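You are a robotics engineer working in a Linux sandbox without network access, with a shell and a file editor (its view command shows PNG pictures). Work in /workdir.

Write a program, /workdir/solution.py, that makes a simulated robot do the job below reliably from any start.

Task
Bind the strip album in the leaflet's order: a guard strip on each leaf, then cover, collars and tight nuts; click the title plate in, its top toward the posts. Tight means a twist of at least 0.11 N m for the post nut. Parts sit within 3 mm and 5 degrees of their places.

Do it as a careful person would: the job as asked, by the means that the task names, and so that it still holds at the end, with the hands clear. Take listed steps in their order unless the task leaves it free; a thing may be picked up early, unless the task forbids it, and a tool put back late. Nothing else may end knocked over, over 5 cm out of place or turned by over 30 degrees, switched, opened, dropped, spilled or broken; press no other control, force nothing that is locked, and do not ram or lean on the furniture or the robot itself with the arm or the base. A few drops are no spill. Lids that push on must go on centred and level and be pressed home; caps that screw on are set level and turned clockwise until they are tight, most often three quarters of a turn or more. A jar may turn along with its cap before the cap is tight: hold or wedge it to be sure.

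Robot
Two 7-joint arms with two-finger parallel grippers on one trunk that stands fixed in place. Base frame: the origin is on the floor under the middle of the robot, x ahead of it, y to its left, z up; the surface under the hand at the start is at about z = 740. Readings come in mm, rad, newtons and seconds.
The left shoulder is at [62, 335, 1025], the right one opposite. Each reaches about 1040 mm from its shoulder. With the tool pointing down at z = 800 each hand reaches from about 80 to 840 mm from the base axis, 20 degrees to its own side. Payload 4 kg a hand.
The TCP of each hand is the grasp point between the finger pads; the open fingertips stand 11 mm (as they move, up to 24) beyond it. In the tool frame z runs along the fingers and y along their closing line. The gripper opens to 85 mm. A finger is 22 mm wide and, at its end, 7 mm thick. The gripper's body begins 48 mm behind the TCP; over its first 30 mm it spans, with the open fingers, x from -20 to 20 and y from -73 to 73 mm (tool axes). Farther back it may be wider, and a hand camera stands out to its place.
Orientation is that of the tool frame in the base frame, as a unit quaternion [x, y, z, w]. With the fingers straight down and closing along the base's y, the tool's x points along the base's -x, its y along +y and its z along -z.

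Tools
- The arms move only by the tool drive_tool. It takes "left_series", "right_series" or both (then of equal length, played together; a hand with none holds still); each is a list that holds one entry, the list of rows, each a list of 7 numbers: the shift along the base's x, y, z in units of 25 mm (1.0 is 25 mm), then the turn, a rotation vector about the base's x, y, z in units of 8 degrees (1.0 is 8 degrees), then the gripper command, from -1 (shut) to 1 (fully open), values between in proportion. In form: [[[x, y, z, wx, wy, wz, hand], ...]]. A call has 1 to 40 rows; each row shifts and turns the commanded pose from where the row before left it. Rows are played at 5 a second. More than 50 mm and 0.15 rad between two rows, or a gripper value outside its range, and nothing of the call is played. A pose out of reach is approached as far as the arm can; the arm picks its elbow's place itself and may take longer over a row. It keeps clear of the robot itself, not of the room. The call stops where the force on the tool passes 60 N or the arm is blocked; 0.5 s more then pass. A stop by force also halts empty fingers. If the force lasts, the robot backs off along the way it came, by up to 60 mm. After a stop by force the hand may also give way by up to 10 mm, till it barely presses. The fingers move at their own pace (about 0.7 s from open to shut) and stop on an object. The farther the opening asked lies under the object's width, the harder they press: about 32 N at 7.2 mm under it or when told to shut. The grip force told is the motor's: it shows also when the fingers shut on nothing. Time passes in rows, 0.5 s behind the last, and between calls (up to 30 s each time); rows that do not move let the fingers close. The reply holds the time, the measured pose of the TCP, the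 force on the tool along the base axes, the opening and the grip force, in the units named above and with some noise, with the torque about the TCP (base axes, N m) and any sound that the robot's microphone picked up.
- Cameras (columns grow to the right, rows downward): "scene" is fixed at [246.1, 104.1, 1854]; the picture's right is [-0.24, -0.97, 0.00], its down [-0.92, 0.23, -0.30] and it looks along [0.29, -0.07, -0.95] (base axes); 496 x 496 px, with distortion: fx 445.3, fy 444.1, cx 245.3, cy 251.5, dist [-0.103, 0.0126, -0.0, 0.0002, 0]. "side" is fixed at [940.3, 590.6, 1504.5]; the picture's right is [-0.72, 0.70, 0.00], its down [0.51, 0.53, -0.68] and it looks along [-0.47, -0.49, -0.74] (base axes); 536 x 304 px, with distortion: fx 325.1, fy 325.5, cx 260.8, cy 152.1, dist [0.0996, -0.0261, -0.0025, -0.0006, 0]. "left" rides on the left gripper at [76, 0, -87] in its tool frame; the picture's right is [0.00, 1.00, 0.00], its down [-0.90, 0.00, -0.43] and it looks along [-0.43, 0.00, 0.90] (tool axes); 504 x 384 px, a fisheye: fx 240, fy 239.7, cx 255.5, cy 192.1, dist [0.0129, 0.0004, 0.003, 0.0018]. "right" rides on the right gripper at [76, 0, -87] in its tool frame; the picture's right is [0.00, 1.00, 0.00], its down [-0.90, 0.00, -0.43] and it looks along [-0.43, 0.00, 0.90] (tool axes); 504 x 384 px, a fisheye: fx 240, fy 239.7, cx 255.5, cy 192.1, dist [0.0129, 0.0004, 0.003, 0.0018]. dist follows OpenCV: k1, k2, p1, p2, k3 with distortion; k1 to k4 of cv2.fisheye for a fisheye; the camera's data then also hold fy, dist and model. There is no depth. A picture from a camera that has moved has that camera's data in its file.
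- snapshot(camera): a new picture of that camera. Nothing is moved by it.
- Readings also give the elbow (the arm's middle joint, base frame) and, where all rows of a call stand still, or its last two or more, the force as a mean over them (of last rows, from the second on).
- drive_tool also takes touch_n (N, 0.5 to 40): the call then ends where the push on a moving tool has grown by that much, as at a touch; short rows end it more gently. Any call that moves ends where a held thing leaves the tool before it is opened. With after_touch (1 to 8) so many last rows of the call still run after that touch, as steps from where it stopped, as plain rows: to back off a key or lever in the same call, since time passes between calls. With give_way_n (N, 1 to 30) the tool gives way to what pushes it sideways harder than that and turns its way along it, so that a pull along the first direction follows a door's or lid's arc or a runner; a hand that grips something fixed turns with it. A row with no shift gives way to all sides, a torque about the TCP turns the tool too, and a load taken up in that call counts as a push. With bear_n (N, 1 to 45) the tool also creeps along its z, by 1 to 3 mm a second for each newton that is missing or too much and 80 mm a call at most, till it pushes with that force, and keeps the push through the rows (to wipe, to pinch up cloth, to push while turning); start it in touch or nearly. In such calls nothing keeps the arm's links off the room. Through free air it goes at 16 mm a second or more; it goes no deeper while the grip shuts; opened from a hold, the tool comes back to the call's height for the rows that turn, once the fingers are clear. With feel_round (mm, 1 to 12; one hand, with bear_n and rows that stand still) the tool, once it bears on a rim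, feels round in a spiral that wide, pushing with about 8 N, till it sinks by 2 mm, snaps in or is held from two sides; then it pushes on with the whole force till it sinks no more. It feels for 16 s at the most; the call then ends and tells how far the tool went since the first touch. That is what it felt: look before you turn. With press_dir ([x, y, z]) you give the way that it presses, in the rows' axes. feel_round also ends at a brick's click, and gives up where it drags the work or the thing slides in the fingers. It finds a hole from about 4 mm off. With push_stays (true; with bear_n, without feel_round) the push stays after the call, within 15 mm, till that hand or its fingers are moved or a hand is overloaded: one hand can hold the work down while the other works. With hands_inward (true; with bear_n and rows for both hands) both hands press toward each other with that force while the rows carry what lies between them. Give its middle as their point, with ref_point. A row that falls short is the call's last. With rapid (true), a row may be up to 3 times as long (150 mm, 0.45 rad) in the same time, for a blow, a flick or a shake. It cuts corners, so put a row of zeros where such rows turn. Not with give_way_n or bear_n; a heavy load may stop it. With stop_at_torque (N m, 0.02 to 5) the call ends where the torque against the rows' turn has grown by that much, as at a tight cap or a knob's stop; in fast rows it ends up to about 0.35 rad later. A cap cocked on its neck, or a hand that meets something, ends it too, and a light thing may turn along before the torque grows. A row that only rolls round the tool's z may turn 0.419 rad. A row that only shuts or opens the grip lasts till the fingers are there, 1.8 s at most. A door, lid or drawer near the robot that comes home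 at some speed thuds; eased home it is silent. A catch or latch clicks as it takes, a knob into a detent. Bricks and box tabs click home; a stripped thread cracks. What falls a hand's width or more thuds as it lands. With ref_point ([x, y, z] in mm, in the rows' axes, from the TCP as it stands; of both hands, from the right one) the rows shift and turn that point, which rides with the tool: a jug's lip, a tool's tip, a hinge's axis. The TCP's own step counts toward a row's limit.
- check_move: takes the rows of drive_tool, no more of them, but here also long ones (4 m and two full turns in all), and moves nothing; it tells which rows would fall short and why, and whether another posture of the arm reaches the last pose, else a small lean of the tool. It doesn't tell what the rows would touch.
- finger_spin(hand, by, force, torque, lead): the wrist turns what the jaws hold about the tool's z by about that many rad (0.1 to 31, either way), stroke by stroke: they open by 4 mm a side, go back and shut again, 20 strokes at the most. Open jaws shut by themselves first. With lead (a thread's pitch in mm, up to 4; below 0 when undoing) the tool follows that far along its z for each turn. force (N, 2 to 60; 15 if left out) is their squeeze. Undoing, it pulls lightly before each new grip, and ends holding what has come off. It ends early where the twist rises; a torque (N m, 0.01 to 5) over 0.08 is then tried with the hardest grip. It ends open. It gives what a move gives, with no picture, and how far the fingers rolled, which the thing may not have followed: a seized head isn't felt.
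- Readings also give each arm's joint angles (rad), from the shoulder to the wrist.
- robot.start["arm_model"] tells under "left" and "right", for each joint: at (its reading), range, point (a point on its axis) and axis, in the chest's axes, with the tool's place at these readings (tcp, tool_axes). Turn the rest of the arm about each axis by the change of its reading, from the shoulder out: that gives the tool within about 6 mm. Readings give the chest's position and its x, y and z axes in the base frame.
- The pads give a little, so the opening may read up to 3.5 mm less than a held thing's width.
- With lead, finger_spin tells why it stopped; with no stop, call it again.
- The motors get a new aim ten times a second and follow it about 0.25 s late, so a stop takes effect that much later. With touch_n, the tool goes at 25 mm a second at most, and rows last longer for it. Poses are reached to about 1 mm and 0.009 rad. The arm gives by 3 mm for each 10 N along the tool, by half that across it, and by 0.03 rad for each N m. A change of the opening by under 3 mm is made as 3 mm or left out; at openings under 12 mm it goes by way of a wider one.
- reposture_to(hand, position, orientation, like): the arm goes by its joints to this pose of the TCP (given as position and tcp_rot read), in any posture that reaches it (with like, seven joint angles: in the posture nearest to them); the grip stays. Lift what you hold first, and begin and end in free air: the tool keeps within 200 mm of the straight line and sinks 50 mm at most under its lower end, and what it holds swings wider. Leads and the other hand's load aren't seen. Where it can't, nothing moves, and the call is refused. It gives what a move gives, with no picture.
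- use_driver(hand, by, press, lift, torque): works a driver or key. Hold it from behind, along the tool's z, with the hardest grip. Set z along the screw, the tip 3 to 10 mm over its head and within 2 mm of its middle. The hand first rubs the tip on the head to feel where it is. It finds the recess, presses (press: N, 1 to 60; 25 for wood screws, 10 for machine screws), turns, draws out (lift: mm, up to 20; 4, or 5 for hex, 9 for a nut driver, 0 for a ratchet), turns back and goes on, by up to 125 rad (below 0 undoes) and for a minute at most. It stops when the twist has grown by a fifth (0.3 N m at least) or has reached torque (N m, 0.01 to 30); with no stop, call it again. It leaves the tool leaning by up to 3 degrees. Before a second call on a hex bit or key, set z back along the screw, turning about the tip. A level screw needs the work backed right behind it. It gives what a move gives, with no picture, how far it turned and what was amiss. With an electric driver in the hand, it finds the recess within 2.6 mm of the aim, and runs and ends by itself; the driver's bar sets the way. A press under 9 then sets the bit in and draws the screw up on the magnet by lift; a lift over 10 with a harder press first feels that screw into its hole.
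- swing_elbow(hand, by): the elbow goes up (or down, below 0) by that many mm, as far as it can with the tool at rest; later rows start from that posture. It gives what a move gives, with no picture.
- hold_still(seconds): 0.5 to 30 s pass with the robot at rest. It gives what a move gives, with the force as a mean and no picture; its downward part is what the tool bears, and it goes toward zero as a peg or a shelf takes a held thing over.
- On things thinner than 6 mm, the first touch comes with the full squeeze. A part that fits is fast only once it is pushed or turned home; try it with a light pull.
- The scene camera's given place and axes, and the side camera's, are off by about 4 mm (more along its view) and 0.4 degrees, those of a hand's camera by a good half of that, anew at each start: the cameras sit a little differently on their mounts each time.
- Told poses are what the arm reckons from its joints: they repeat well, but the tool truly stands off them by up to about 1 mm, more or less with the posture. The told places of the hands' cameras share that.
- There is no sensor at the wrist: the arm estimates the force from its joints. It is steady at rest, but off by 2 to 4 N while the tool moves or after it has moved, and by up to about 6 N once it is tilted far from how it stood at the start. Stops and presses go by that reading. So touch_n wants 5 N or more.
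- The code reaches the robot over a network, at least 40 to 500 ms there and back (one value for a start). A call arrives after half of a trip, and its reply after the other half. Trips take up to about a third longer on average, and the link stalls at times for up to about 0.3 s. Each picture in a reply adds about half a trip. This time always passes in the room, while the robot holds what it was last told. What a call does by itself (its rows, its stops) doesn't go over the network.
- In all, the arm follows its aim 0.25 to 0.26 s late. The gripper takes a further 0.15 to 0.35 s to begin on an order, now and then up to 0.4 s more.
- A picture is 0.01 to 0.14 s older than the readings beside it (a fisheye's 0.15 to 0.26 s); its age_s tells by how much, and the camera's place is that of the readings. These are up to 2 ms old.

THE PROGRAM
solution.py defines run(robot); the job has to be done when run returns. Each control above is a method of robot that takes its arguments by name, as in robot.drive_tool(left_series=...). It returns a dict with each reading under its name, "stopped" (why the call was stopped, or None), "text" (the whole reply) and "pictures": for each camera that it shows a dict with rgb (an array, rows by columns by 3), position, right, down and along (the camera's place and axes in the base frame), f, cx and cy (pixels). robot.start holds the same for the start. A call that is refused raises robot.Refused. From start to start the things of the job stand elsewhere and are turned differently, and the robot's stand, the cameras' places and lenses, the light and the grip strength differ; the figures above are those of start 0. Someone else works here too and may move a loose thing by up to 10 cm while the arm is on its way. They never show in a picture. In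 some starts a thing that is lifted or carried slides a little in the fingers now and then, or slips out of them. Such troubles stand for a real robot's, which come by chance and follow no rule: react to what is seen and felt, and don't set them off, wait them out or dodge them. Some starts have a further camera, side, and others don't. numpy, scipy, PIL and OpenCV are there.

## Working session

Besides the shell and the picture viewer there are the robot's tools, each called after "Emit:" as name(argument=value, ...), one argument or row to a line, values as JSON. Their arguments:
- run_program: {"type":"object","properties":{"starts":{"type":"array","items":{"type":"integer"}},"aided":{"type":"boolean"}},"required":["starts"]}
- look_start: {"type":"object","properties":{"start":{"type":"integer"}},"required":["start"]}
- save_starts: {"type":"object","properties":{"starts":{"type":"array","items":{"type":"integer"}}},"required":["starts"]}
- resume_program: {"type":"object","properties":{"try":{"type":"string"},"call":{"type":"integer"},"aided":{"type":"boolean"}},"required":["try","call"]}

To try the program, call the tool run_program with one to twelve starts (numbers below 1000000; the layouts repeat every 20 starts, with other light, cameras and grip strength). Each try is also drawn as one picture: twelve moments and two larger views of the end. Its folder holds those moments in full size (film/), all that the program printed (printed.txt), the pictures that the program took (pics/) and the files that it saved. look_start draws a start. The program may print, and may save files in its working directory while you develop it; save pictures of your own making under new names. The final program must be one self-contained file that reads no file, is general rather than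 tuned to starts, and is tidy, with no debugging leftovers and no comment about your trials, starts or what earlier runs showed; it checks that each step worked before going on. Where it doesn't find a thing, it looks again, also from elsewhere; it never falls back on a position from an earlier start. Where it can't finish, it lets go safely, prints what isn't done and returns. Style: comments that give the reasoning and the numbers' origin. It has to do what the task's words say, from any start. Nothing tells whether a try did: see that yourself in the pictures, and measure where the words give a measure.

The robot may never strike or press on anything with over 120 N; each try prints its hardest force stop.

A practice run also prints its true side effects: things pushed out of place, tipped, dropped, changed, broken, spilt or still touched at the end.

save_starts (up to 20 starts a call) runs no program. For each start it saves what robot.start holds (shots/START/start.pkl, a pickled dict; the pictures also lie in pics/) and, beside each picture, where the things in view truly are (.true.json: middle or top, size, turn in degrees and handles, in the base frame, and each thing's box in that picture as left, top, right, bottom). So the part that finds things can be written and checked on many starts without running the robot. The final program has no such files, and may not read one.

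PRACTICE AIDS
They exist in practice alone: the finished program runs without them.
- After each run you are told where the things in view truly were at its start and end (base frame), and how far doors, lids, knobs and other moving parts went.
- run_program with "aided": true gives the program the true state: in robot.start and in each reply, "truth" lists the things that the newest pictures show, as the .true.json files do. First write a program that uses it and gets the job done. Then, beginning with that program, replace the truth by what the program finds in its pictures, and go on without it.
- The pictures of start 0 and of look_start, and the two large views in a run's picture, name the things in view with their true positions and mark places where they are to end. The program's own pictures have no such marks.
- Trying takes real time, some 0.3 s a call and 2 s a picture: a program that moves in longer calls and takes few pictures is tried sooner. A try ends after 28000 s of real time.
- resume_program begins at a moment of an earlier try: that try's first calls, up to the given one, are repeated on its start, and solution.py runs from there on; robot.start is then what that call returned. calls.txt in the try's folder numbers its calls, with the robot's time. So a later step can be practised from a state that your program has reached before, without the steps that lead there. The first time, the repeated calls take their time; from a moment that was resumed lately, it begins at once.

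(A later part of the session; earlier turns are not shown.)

View /workdir/v/s.png

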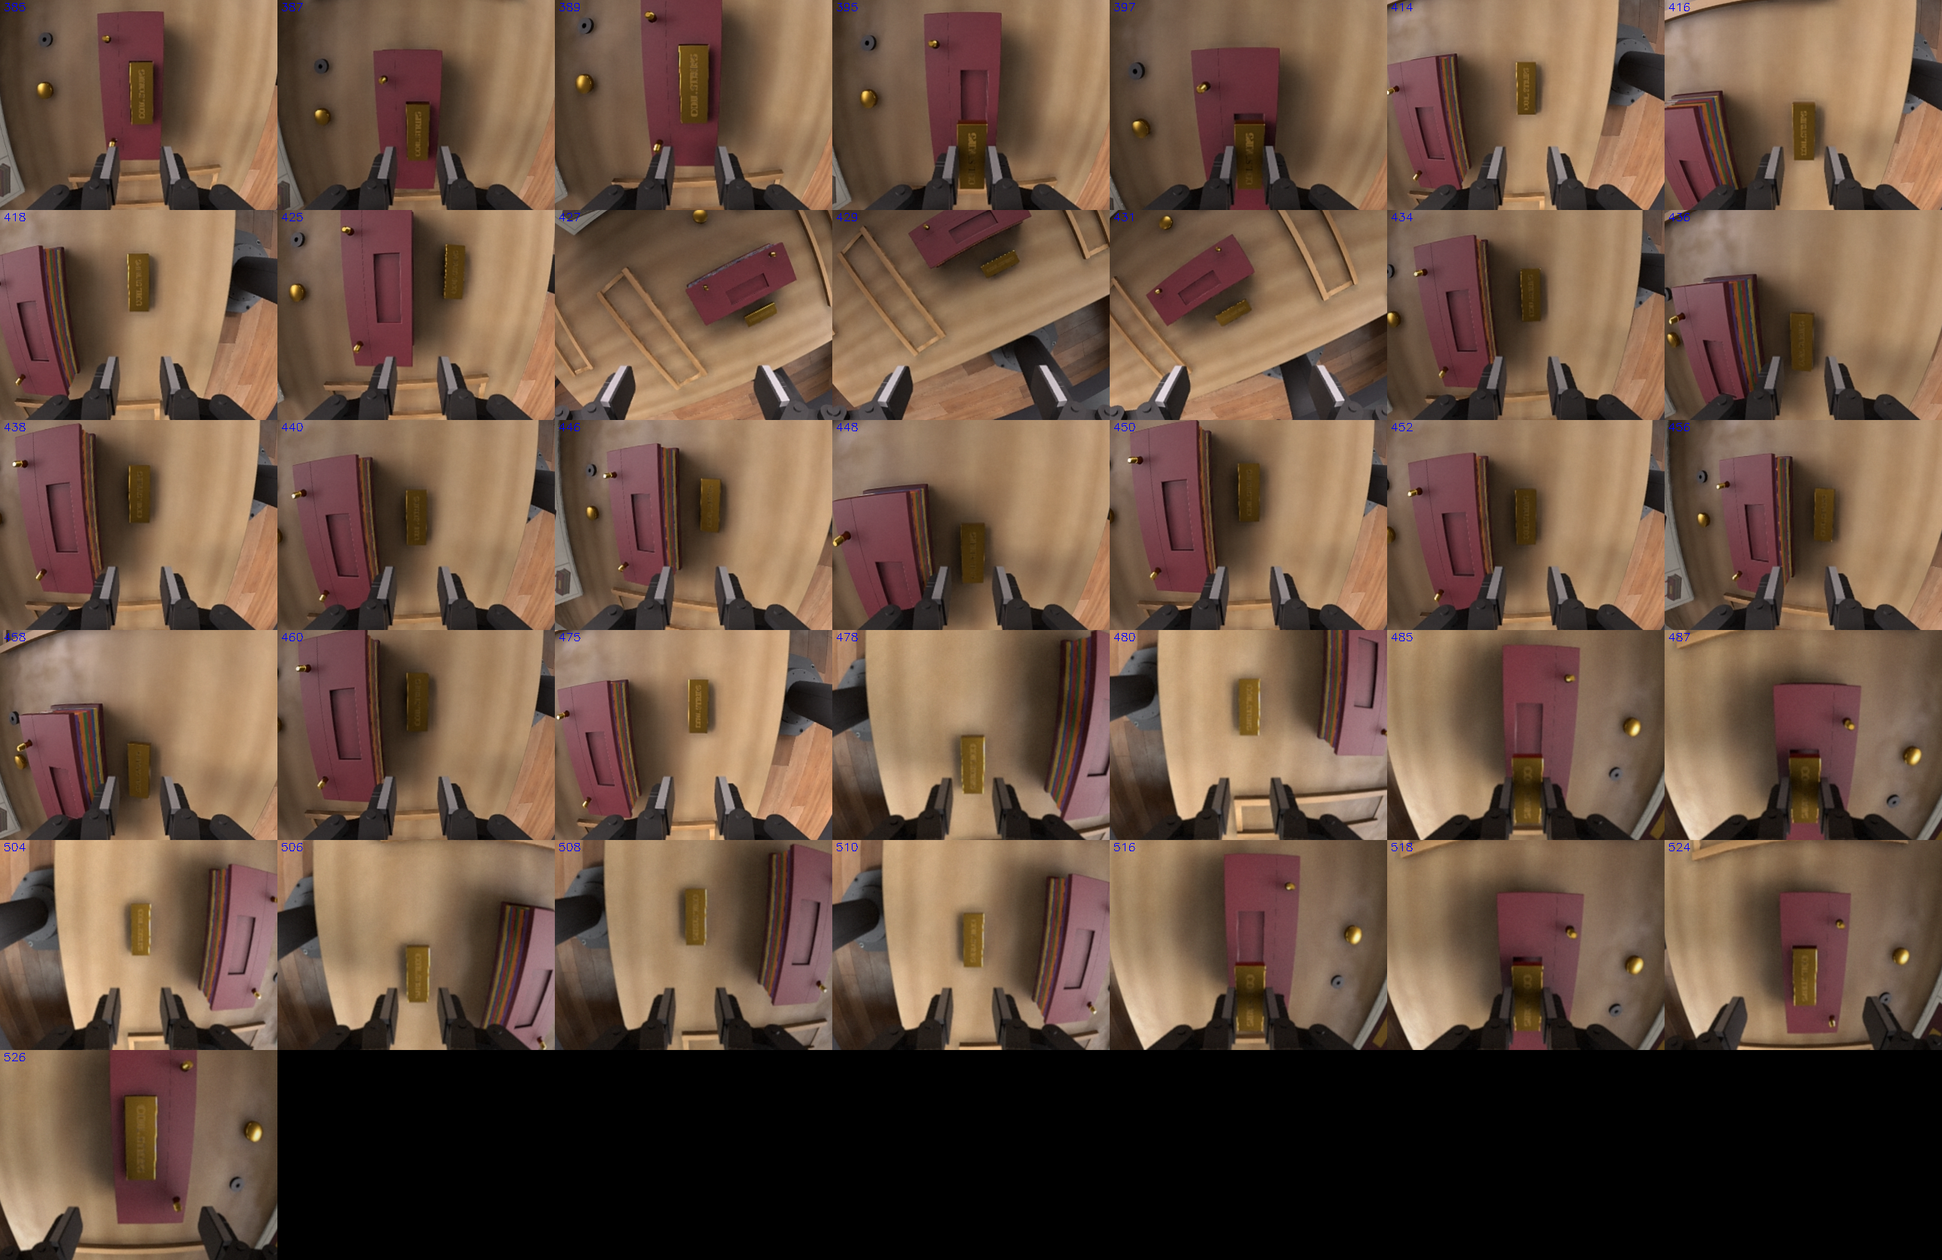

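```bash
cd /workdir && sed -n 200,260p src/d_sight.py; sed -n 1,168p src/c_edges.py; for d in runs/050_start*; do echo $d $(stat -c %y $d/pics/$(ls $d/pics | head -1) | cut -c12-19) $(stat -c %y $d/film.png | cut -c12-19); done; nproc
```

```text
def measure_on_rim(view, kind, guess, levels):
    """A round part within 30 mm of a guess that stands on its rim, as a level pose with x along its axis.
    Edges alone would also fit a rail, so the support is the overlap. A nut's dome counts as 2 mm of rim."""
    radius, half, finds = kind.width / 2, min(kind.height, 10) / 2, []
    model = partial(wheel_edges, radius, half)
    for z, tone in itertools.product(levels, [brass, gleam] if kind is NUT else [kind.tone]):
        flat, shaded = levelled(guess, z), view.toned(tone)
        scores = score_map(view, rectangle(half, -radius, radius, radius), flat, (30, 30), range(0, 180, 10), 1.5, tone)
        rough = peak(*scores, flat, 1.5)[1] @ twist([0, 0, radius, 0, 90, 0])
        wheel = fit([shaded], model, rough, [0.3, 3, 3, 15, 0, 0], (5, 4, 3, 3)).pose
        silhouette = apply(wheel, model(apply(inv(wheel), view.pose[:3, 3]))[:, POINT])
        finds.append(Fit(levelled(wheel, z), overlap(shaded, silhouette), len(silhouette)))
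    return max(finds, key=lambda found: found.support)


def shows_mark(view, mark, part):
    """Whether a part has some edges on top, either way round. They have a support of 0.7 or more; grain gives 0.2."""
    note('  mark', [round(float(fit([view], lambda eye: mark, where, [1.5, 1.5, 0, 0, 0, 1]).support), 2) for where in (part, part @ FLIP)])  # DEV
    return any(fit([view], lambda eye: mark, where, [1.5, 1.5, 0, 0, 0, 1]).support > 0.45 for where in (part, part @ FLIP))


def shows_hole(view, nut):
    """Whether a nut is upside down. Its hole is at least a third darker than any point of a ring
    around it; the sheen of its dome has no such spot."""
    face = cv2.GaussianBlur(view.plan(nut @ pose(z=10), (9, 9), 0.5)[0][..., :2].mean(2), (0, 0), 1.5)
    around = cv2.erode(face, cv2.circle(np.zeros((19, 19), np.uint8), (9, 9), 9, 1))
    return (face < 0.83 * around)[12:-12, 12:-12].any()


# The main strokes of the title "COIL STRIPS" on the plate's face, as x0, y0, x1, y1.
TITLE = [(x, -2, x, 2) for x in (-22, -16.6, -13, -10.6, -7.7, 3.7, 7.6, 10, 12.8, 15.7)] + [
    (-7.7, -2.2, -5, -2.2), (-2, 1, 0.6, -1), (2, 2.2, 5.5, 2.2), (17.8, 0.5, 17.8, 2), (19.6, 1, 22.2, -1)]


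def uprightness(view, plate):
    """By how much better the title reads with its top toward the plate's y than the other way.
    The letters show darker or brighter than the brass, with what it mirrors, so each quarter
    of the title is matched in the shading that suits it."""
    def detail(image):
        return cv2.GaussianBlur(image, (0, 0), 1) - cv2.GaussianBlur(image, (0, 0), sigmaX=6, sigmaY=1)

    def likeness(template):
        quarters = [[cv2.matchTemplate(image[:, x:x + 73], template[:, x:x + 48], cv2.TM_CCOEFF_NORMED)
                     for image in shadings] for x in range(0, 192, 48)]
        return np.max(quarters, 1).mean(0).max()

    title = np.zeros((28, 192), np.float32)
    for stroke in (4 * np.array(TITLE) + (96, 14, 96, 14)).round().astype(int).tolist():
        cv2.line(title, tuple(stroke[:2]), tuple(stroke[2:]), 1, 3)
    title = detail(cv2.GaussianBlur(title, (0, 0), 1.2))
    green, yellow = (v.plan(plate @ pose(z=PLATE.height), (27, 6.5), 0.25)[0][..., 1] for v in (view, view.toned(brass)))
    shadings = [detail(green), detail(-green), detail(-yellow)]
    return likeness(title) - likeness(cv2.flip(title, -1))


# ---------------------------------------------------------------- edge models
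# A model maps the camera's place in a part's frame to rows of edge samples. Shade is +1
# where the outside must be the brighter side, -1 for the darker and 0 for either.
POINT, OUT, ALONG, SHADE = slice(0, 3), slice(3, 6), slice(6, 9), 9


def segment(a, b, outward, shade=0, pitch=3.0):
    a, b = np.array(a, float), np.array(b, float)
    length = np.linalg.norm(b - a)
    s = np.linspace(1.2, length - 1.2, max(2, int(length / pitch)))[:, None] / length
    return np.hstack([a + s * (b - a), np.tile([*outward, *(b - a) / length, shade], (len(s), 1))])


def rectangle(half_x, y0, y1, z, shade=0):
    """Ends are sampled more densely than sides: they alone fix the lengthwise place."""
    return np.vstack([segment((-half_x, y0, z), (half_x, y0, z), (0, -1, 0), shade),
                      segment((-half_x, y1, z), (half_x, y1, z), (0, 1, 0), shade),
                      segment((-half_x, y0, z), (-half_x, y1, z), (-1, 0, 0), shade, 1.8),
                      segment((half_x, y0, z), (half_x, y1, z), (1, 0, 0), shade, 1.8)])


def ring(x, y, z, radius, shade=0, count=16):
    a = (np.arange(count) + 0.5) * 2 * np.pi / count
    out = np.c_[np.cos(a), np.sin(a), 0 * a]
    return np.c_[(x, y, z) + radius * out, out, np.cross(UP, out), 0 * a + shade]


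def facing(edges, eye):
    """How wide a wall 1 mm high below each edge looks from the eye; negative if it faces away."""
    to_eye = eye - edges[:, POINT]
    return (to_eye * edges[:, OUT]).sum(1) / np.abs(to_eye[:, 2])


def outline(edges, height, eye):
    """A prism's silhouette: the lower edge where the wall faces the eye, else the upper one."""
    out = edges.copy()
    out[facing(edges, eye) > 0, 2] -= height
    return out


def bore(x, y, z, depth, eye, shade=0):
    """A hole's rim, without the side where its wall shows and blurs into the top face."""
    rim = ring(x, y, z, HOLE_R, shade, 20)
    return rim[-facing(rim, eye) * depth < 0.9]


def flanks(x, y, z0, z1, radius, eye):
    """The two silhouette lines of an upright cylinder."""
    to_eye = np.array([eye[0] - x, eye[1] - y, 0.0])
    far = np.linalg.norm(to_eye)
    if far < 4 * radius:
        return np.zeros((0, 10))
    lean, lines = radius / far, []
    for side in (1, -1):
        out = (lean * to_eye + side * np.sqrt(1 - lean ** 2) * np.cross(UP, to_eye)) / far
        lines.append(segment((x, y, z0) + radius * out, (x, y, z1) + radius * out, out, 0, 1.8))
    return np.vstack(lines)


# ---------------------------------------------------------------- fitting edge models

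class Fit:
    """A fitted pose; support is the share of the visible edge samples that the picture bears out."""

    def __init__(self, where, support, count, fix=None):
        self.pose, self.support, self.count, self.fix = where, support, count, fix


def find_edges(view, camera, where, model, span):
    """Searches span pixels across each visible edge sample. Gives the samples, the pixels
    found, the normals, each edge's polarity, and which searches found anything."""
    edges = model(apply(inv(where), camera[:3, 3]))
    edges = edges[view.sees(apply(where, edges[:, POINT]))]
    if not len(edges):
        return np.zeros((0, 3)), np.zeros((0, 2)), np.zeros((0, 2)), np.zeros(0), np.zeros(0, bool)
    uv, out, along = (view.project(apply(where, edges[:, POINT] + 0.05 * step), camera)
                      for step in (0, edges[:, OUT], edges[:, ALONG]))
    along = (along - uv) / (np.linalg.norm(along - uv, axis=1)[:, None] + 1e-12)
    normal = along[:, ::-1] * (1, -1)
    normal *= np.sign((normal * (out - uv)).sum(1))[:, None]
    s = np.arange(-span - 1.0, span + 1.01, 0.25)
    line = uv[:, None] + s[:, None] * normal[:, None]
    colour = sum(view.sample(line + k * along[:, None]) for k in (-1.2, 0, 1.2)) / 3
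    rise, s = colour[:, 6:] - colour[:, :-6], s[3:-3]
    polarity = np.sign(rise @ (0.2, 0.7, 0.1))
    # Contrast counts relative to the brightness at that place, so shade does not hide an edge.
    strength = np.linalg.norm(rise, axis=2) / np.sqrt(colour.mean((1, 2)) + 20)[:, None]
    a, b, c = strength[:, :-2], strength[:, 1:-1], strength[:, 2:]
    peak = (b >= a) & (b > c) & (b > 0.9) & (polarity[:, 1:-1] * edges[:, SHADE, None] >= 0)
    best = (peak * b / (1 + (s[1:-1] / span) ** 2)).argmax(1)
    row = np.arange(len(uv))
    a, b, c = a[row, best], b[row, best], c[row, best]
    offset = s[best + 1] + 0.125 * np.clip((a - c) / (a - 2 * b + c - 1e-9), -1, 1)
    return edges[:, POINT], uv + offset[:, None] * normal, normal, polarity[row, best + 1], peak.any(1)


def fit(views, model, guess, sigma, spans=(4, 3, 2, 1.5), mount_sigma=(0,) * 6):
    """Robust least squares of a model's edges on pictures. sigma tells how far the part may be
    from the guess, along and about its own axes; mount_sigma does so for the camera's mount.
    One more unknown takes up bloom: blur shifts every edge toward its dark side."""
    sigma = np.r_[sigma, mount_sigma, 0.4]
    free, x = np.flatnonzero(sigma), np.zeros(13)

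    def residuals(x):
        where, fix = guess @ twist(x[:6]), twist(x[6:12])
        return np.concatenate([((view.project(apply(where, p), view.pose @ fix) - uv) * n).sum(1) - x[12] * sign
                               for view, (p, uv, n, sign, _) in zip(views, found)])

    for span in spans:
        found = [find_edges(v, v.pose @ twist(x[6:12]), guess @ twist(x[:6]), model, span) for v in views]
        ok = np.concatenate([f[4] for f in found])
        if ok.sum() < 6:
            return Fit(guess, 0.0, len(ok))
        r = residuals(x)
        slope = np.array([(residuals(x + 1e-3 * np.eye(13)[i]) - r) * 1e3 for i in free]).T
        for scale in span * np.array([0.7, 0.5, 0.35, 0.3, 0.3]):
            w = 2.0 * ok / (1 + (r / scale) ** 2) ** 2
            step = np.linalg.solve(slope.T @ (slope * w[:, None]) + np.diag(sigma[free] ** -2.0),
                                   -slope.T @ (w * r) - x[free] / sigma[free] ** 2)
            x[free] += step
            r = r + slope @ step
    good = np.split(ok & (np.abs(r) < 0.7), np.cumsum([len(f[4]) for f in found])[:-1])
    support = min(g.sum() / max(len(g), 8) for g in good)
    return Fit(guess @ twist(x[:6]), support, len(ok), twist(x[6:12]))


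def edge_field(view, where, half, step, tone):
    """Edges on a plane as vectors whose length levels off at 1, so that an outline counts by how
    complete it is, not by its contrast. Without a tone, the angles are doubled to drop the polarity."""
    image, valid = (view.toned(tone) if tone else view).plan(where, half, step)
    image = cv2.GaussianBlur(image, (0, 0), 0.7)
    gx, gy = (cv2.Sobel(image, cv2.CV_32F, i, 1 - i) / 8 for i in (1, 0))
    power = (gx * gx + gy * gy).sum(2)
    if tone:
        field = -np.dstack([gx[..., 0], gy[..., 0]]) * np.sqrt(3 * power)[..., None]
        faint = 60.0
    else:
        field = np.dstack([(gx * gx - gy * gy).sum(2), 2 * (gx * gy).sum(2)])
        faint = 0.3 * (cv2.blur(image.mean(2), (7, 7)) + 20)
    field *= (cv2.erode(np.uint8(valid), np.ones((3, 3))) / (power + faint))[..., None]
    return cv2.GaussianBlur(field, (0, 0), 0.6)


def score_map(view, edges, where, half, turns, step, tone=None):
    """For each place within half of a pose: how well level edges match there, and at which turn."""
    radius = int(np.hypot(edges[:, 0], edges[:, 1]).max() / step) + 2
    field = edge_field(view, where @ pose(z=edges[:, 2].max()), np.add(half, radius * step), step, tone)
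    best = turn = None
    for angle in turns:
        cell = (apply(pose(yaw=angle), edges[:, POINT])[:, :2] / step).round().astype(int) + radius
        phase = (1 if tone else 2) * (np.arctan2(edges[:, 4], edges[:, 3]) + np.radians(angle))
        template = np.zeros((2 * radius + 1, 2 * radius + 1, 2), np.float32)
        np.add.at(template, (cell[:, 1], cell[:, 0]), np.c_[np.cos(phase), np.sin(phase)] / len(edges))
        score = cv2.matchTemplate(field, template, cv2.TM_CCORR)
        if best is None:
            best, turn = score, np.full(score.shape, float(angle))
        turn[score > best] = angle
        best = np.maximum(best, score)
    return best, turn


def peak(score, turn, where, step):
    """The highest score of a map and its pose."""
    row, col = np.unravel_index(score.argmax(), score.shape)
    return score[row, col], where @ pose((col - score.shape[1] // 2) * step, (row - score.shape[0] // 2) * step,
                                         0, turn[row, col])
runs/050_start247 00:00:00 00:00:00
runs/050_start248 00:00:00 00:00:00
runs/050_start249 00:00:00 00:00:00
runs/050_start250 00:00:00 00:00:00
runs/050_start252 00:00:00 00:00:00
runs/050_start253 00:00:00 00:00:00
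runs/050_start254 00:00:00 00:00:00
runs/050_start255 00:00:00 00:00:00
runs/050_start256 00:00:00 00:00:00
runs/050_start257 00:00:00 00:00:00
runs/050_start258 00:00:00 00:00:00
runs/050_start259 00:00:00 00:00:00
2
```

```bash
cd /workdir; cat xr.py; echo ----; cat xr2.py | head -30; ls runs | tail -42 | tr '\n' ' '; for d in runs/040_start*; do echo $d $(grep "== guard strip" $d/dev.txt | tail -1); done; cat runs/050_start259/pics/020_*.json runs/050_start259/pics/02[1-9]_*.json 2>/dev/null | head -c 600; ls runs/050_start259/pics | grep png | head -26 | tr '\n' ' '
```

```text
def experiment(job):
    b=job.bench; K={k.name:k for k in (*LEAVES,STRIP,COVER,BOARD,PLATE,COLLAR,NUT)}
    def key(f):
        run,call=f[len('/workdir/st_'):-4].rsplit('_',1); r=_load(run)[int(call)][2]
        return abs(r['clock']-R.start['clock'])+sum(np.abs(np.subtract(r[h+'_position'],R.start[h+'_position'])).sum() for h in ('left','right'))
    f=min(_gl.glob('/workdir/st_*.pkl'),key=key); d=_pk.load(open(f,'rb')); note(f)
    b.lying=[(K[n],w) for n,w in d['lying']]; b.rails,b.leaflet,b.slots,b.bars=d['rails'],d['leaflet'],d['slots'],d['bars']
    job.album=b.album=Album(d['album']); b.album.parts=[(K[n],s) for n,s in d['parts']]; b.wanted=Counter({K[n]:c for n,c in d['wanted'].items()}); b.surveys=1
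    for a in b.arms: a.mount=d['mounts'][a.name]; note('mount',a.name,a.mount.tolist())
    job.todo=job.todo[-d['todo']:][:1]; job.prepare=lambda:None
    job.run(); note('DONE'); raise _End
LAST=130
_init=_Rec.__init__
def _i(s,r):
    _init(s,r); s.start=dict(s.start,pictures=_full(_load('023_start6')[0][2])['pictures'])
_Rec.__init__=_i
----
def experiment(job):
    b=job.bench; K={k.name:k for k in (*LEAVES,STRIP,COVER,BOARD,PLATE,COLLAR,NUT)}
    def key(f):
        run,call=f[len('/workdir/st_'):-4].rsplit('_',1); r=_load(run)[int(call)][2]
        return abs(r['clock']-R.start['clock'])+sum(np.abs(np.subtract(r[h+'_position'],R.start[h+'_position'])).sum() for h in ('left','right'))
    f=min(_gl.glob('/workdir/st_*.pkl'),key=key); d=_pk.load(open(f,'rb')); note(f)
    b.lying=[(K[n],w) for n,w in d['lying']]; b.rails,b.leaflet,b.slots,b.bars=d['rails'],d['leaflet'],d['slots'],d['bars']
    job.album=b.album=Album(d['album']); b.album.parts=[(K[n],s) for n,s in d['parts']]; b.wanted=Counter({K[n]:c for n,c in d['wanted'].items()}); b.surveys=1
    for a in b.arms: a.mount=d['mounts'][a.name]; note('mount',a.name,a.mount.tolist())
    import random as rd; rd.seed(SEED)
    for n in range(40):
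        for i in range(8):
            try:
                b.recover(); arm=b.fetch(NUT,b.arms,job.album.pose); arm.go(at_height(arm.aim,CLEAR)); arm.look_at_load(); note('FETCHED',i); break
            except Trouble as t: note('TROUBLE',t)
        else: note('FAILED'); raise _End
        if R.n>LAST-25: raise _End
        b.attempts=[]
        spot=job.album.pose@pose(rd.uniform(-70,70),rd.choice((-1,1))*rd.uniform(25,36),0,0)
        spot=pose(*spot[:2,3],arm.safe_height(),arm.easy_yaw(spot)+rd.uniform(-90,90))
        try: b.travel(arm,spot); arm.jaws(40); arm.jaws(13)
        except Trouble as t: note('DROP',fmt(spot))
SEED=1; LAST=420
_init=_Rec.__init__
def _i(s,r):
    _init(s,r); s.start=dict(s.start,pictures=_full(_load('023_start6')[0][2])['pictures'])
_Rec.__init__=_i
041_start92 042_start86 042_start92 043_start73 044_start73 045_start235 045_start236 045_start237 045_start238 045_start239 045_start240 045_start241 045_start242 045_start243 045_start244 045_start245 045_start246 046_start18 046_start5 047_start113 047_start18 047_start47 048_start135 048_start38 048_start62 048_start90 049_start135 049_start38 049_start62 049_start90 050_start247 050_start248 050_start249 050_start250 050_start252 050_start253 050_start254 050_start255 050_start256 050_start257 050_start258 050_start259 runs/040_start223 306 624s == guard strip 0
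runs/040_start224 266 505s == guard strip 0
runs/040_start225 271 602s == guard strip 0
runs/040_start226 279 540s == guard strip 0
runs/040_start227 276 519s == guard strip 0
runs/040_start228 267 537s == guard strip 0
runs/040_start229 270 587s == guard strip 0
runs/040_start230 279 580s == guard strip 0
runs/040_start232 285 554s == guard strip 0
runs/040_start233 266 563s == guard strip 0
runs/040_start234 265 530s == guard strip 0
runs/040_start251 272 540s == guard strip 0
{"position": [499.9, 475.2, 1086.6], "right": [1.0, -0.0005, 0.0025], "down": [-0.0016, -0.9016, 0.4327], "along": [0.002, -0.4327, -0.9016], "f": 240.0, "cx": 255.5, "cy": 192.1, "fy": 239.7, "dist": [0.0129, 0.0004, 0.003, 0.0018], "model": "fisheye", "age_s": 0.222}{"position": [225.1, 94.0, 1854.9], "right": [-0.3494, -0.937, 0.0], "down": [-0.9242, 0.3446, -0.1648], "along": [0.1544, -0.0576, -0.9863], "f": 497.5, "cx": 245.3, "cy": 251.5, "fy": 496.2, "dist": [-0.103, 0.0126, -0.0, 0.0002, 0], "model": "radial", "age_s": 0.099}{"position": [416.3, -20.4, 951.1], "right": [0.6527, 0.7576,000_left.png 000_right.png 000_scene.png 000_side.png 006_right.png 008_right.png 011_right.png 015_left.png 017_left.png 020_left.png 022_scene.png 025_right.png 028_right.png 030_right.png 033_right.png 037_left.png 040_left.png 043_left.png 047_right.png 049_right.png 055_right.png 057_right.png 061_right.png 068_right.png 072_left.png 074_left.png 
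```

```bash
cd /workdir && cat src/a_geo.py src/b_view.py
```

```text
"""Binds the strip album: leaves and guard strips, cover, title plate, collars and nuts."""
import copy
import itertools
from collections import Counter, namedtuple
from contextlib import suppress
from functools import partial

import cv2
import numpy as np
from scipy.optimize import linear_sum_assignment
from scipy.spatial.transform import Rotation

# Lengths are in mm and angles in degrees. A pose is a 4 x 4 matrix in the base frame.
TABLE = 740.0
RAIL = 10.0
POSTS = ((-50.0, 20.0), (50.0, 20.0))
POST_R, SHOULDER, POST_TOP = 2.5, 57.5, 65.5
HOLE_R = 3.2
UP = np.array([0.0, 0.0, 1.0])


# ---------------------------------------------------------------- poses

def pose(x=0.0, y=0.0, z=0.0, yaw=0.0):
    return twist([x, y, z, 0, 0, yaw])


def twist(six):
    """The pose given by a shift and a rotation vector."""
    out = np.eye(4)
    out[:3, :3] = cv2.Rodrigues(np.radians(np.array(six[3:], float)))[0]
    out[:3, 3] = six[:3]
    return out


def untwist(t):
    return np.r_[t[:3, 3], Rotation.from_matrix(t[:3, :3]).as_rotvec(degrees=True)]


def inv(t):
    return np.linalg.inv(t)


def apply(t, points):
    return np.asarray(points, float) @ t[:3, :3].T + t[:3, 3]


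def wrap(angle):
    return (angle + 180.0) % 360.0 - 180.0


def yaw_of(t):
    """Taken from the y axis, which stays level when a part or the tool pitches."""
    return np.degrees(np.arctan2(-t[0, 1], t[1, 1]))


def tilt_of(t):
    return np.degrees(np.arccos(min(1.0, abs(t[2, 2]))))


def at_height(t, z):
    out = t.copy()
    out[2, 3] = z
    return out


def levelled(t, z=None):
    return pose(*t[:2, 3], t[2, 3] if z is None else z, yaw_of(t))


def apart(a, b):
    return np.hypot(*(a[:2, 3] - b[:2, 3]))


def plane(where, half, step):
    """A grid of points on the x-y plane of a pose, with its rows along y."""
    nx, ny = (int(round(h / step)) for h in half)
    y, x = np.mgrid[-ny:ny + 1, -nx:nx + 1] * float(step)
    return apply(where, np.dstack([x, y, 0 * x]))


def outside(points, where, size):
    """How far points are from a box that stands centred on a pose; negative inside it.
    A size without a height gives the distance from the footprint."""
    local = apply(inv(where), points) - (0, 0, size[-1] / 2)
    over = np.abs(local[..., :len(size)]) - np.array(size) / 2
    return np.linalg.norm(np.maximum(over, 0), axis=-1) + np.minimum(over.max(-1), 0)


DOWN = twist([0, 0, 0, 0, 180, 0])
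FLIP = pose(yaw=180)


# ---------------------------------------------------------------- pictures

def reach(gap):
    """How far the fingertips stand beyond the TCP. They swing on 57.5 mm links:
    11 mm when open, 20 at a gap of 56 and 24.5 when nearly shut."""
    return np.sqrt(57.5 ** 2 - (gap / 2 - 5.6) ** 2) - 33.0


class View:
    """A picture with its camera's geometry."""

    def __init__(self, picture):
        self.rgb = np.asarray(picture["rgb"], np.float32)
        self.focal = np.array([picture["f"], picture.get("fy", picture["f"])])
        self.centre = np.array([picture["cx"], picture["cy"]])
        self.dist = np.r_[np.asarray(picture.get("dist", []), float), np.zeros(5)]
        self.fisheye = picture.get("model") == "fisheye"
        axes = np.array([picture["right"], picture["down"], picture["along"]], float).T
        self.pose = twist([*picture["position"], *Rotation.from_matrix(axes).as_rotvec(degrees=True)])
        self.hand, self.blockers = None, []
        self.clear = np.zeros(self.rgb.shape[:2], np.uint8)
        self.clear[3:-3, 3:-3] = 1

    def project(self, points, camera=None):
        c = apply(inv(self.pose if camera is None else camera), points)
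        k = self.dist
        if self.fisheye:
            r = np.hypot(c[..., 0], c[..., 1]) + 1e-9
            t = np.arctan2(r, c[..., 2])
            q = t * t
            xy = c[..., :2] * (t * (1 + q * (k[0] + q * (k[1] + q * (k[2] + q * k[3])))) / r)[..., None]
        else:
            a, b = np.moveaxis(np.clip(c[..., :2] / np.maximum(c[..., 2:], 1.0), -1.3, 1.3), -1, 0)
            q = a * a + b * b
            s = 1 + q * (k[0] + q * (k[1] + q * k[4]))
            xy = np.stack([a * s + 2 * k[2] * a * b + k[3] * (q + 2 * a * a),
                           b * s + 2 * k[3] * a * b + k[2] * (q + 2 * b * b)], -1)
        return xy * self.focal + self.centre

    def ride(self, hand, mount, gap):
        """Puts the camera on a hand and masks the gripper and the fisheye's dark corners."""
        self.hand, self.pose = hand, hand @ mount
        rows, cols = self.clear.shape
        v, u = np.mgrid[:rows, :cols]
        self.clear[np.hypot(u - self.centre[0], v - self.centre[1]) > 1.08 * self.focal[0]] = 0
        tip, y = reach(gap), gap / 2
        solids = [[(12, y - .7, tip + 1), (12, y + 8.5, tip + 1), (12, y - .7, tip - 39), (12, y + 20, tip - 39)],
                  [(15, y + 3, tip - 36), (15, y + 39, tip - 41), (15, 76, -56), (15, 60, -80), (15, 12, -80)],
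                  [(20, y + 1, tip - 42), (20, y + 16, tip - 42), (20, 6, -80), (20, 22, -80)],
                  [(22, 0, -53), (22, 40, -53), (38, 0, -84), (38, 40, -84)]]
        for solid, side in itertools.product(solids, (1, -1)):
            corners = [(s * a, side * b, c) for a, b, c in solid for s in (1, -1)]
            hull = cv2.convexHull(self.project(apply(hand @ DOWN, corners)).round().astype(np.int32))
            cv2.fillConvexPoly(self.clear, hull, 0)
        return self

    def toned(self, tone):
        """The view in shades of grey, as given by one of the tone functions."""
        out = copy.copy(self)
        out.rgb = np.dstack([np.clip(tone(*np.moveaxis(self.rgb, 2, 0)), 0, 255)] * 3)
        return out

    def sample(self, uv):
        flat = uv.reshape(len(uv), -1, 2).astype(np.float32)
        colour = cv2.remap(self.rgb, flat[..., 0], flat[..., 1], cv2.INTER_CUBIC)
        return np.clip(colour, 0, 255).reshape(*uv.shape[:-1], 3)

    def sees(self, points, uv=None):
        """Which points are in the picture and not behind the gripper or a known box."""
        uv = self.project(points) if uv is None else uv
        pixel = np.clip(uv.round().astype(int), 0, np.array(self.clear.shape[::-1]) - 1)
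        ok = self.clear[pixel[..., 1], pixel[..., 0]] > 0
        for where, size in self.blockers:
            ok &= ~behind_box(apply(inv(where), points), apply(inv(where), self.pose[:3, 3]), size, 1.2)
        return ok

    def plan(self, where, half, step):
        """The picture redrawn on the x-y plane of a pose (rows along its y), and where that is valid."""
        points = plane(where, half, step)
        uv = self.project(points)
        return self.sample(uv), self.sees(points, uv)


def behind_box(points, eye, size, margin):
    """Whether a box that stands centred on z = 0 lies between the points and the eye."""
    high = np.array([size[0] / 2 + margin, size[1] / 2 + margin, size[2]])
    ray = eye - points + 1e-9
    a, b = (high * (-1, -1, 0) - points) / ray, (high - points) / ray
    leaves = np.maximum(a, b).min(-1)
    return (np.minimum(a, b).max(-1) < leaves) & (leaves > 0)


def brass(red, green, blue):
    """Brass mirrors the room, so its brightness is patchy, but its lack of blue is even."""
    return 300 * (1.3 * green - 0.3 * red - blue) / (green + 20)


def gleam(red, green, blue):
    """Brass together with the white glare on it, which has more blue than the surroundings."""
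    return np.minimum(160, brass(red, green, blue) + 2 * np.maximum(0, blue - cv2.medianBlur(np.uint8(blue), 75)))


def white(red, green, blue):
    """White differs most from wood in blue, which is also the last colour to wash out."""
    return blue


def black(red, green, blue):
    """Black plastic shines grey at some angles, so it is told by being neither bright nor warm."""
    return 200 - 0.4 * red - 0.8 * (red - blue)


def paper(red, green, blue):
    """Paper in shade is no brighter than the wood, but it is less warm."""
    return 400 * blue / (red + 20) - 150


def dark(red, green, blue):
    """By the logarithm, print stands out from its paper as much in shade as in the sun."""
    return 330 - 60 * np.log(green + 8)


def chroma(red, green, blue):
    """Colour without brightness: the logarithms of red and of blue over green."""
    return np.stack([np.log((red + 8) / (green + 8)), np.log((blue + 8) / (green + 8))], -1)


def toward(colour):
    """The tone that rises from the table's wood toward a colour."""
    a, b = map(float, np.array(colour) / np.hypot(*colour))
    return lambda red, green, blue: 80 + a * (red - green) + b * (blue - green)
```

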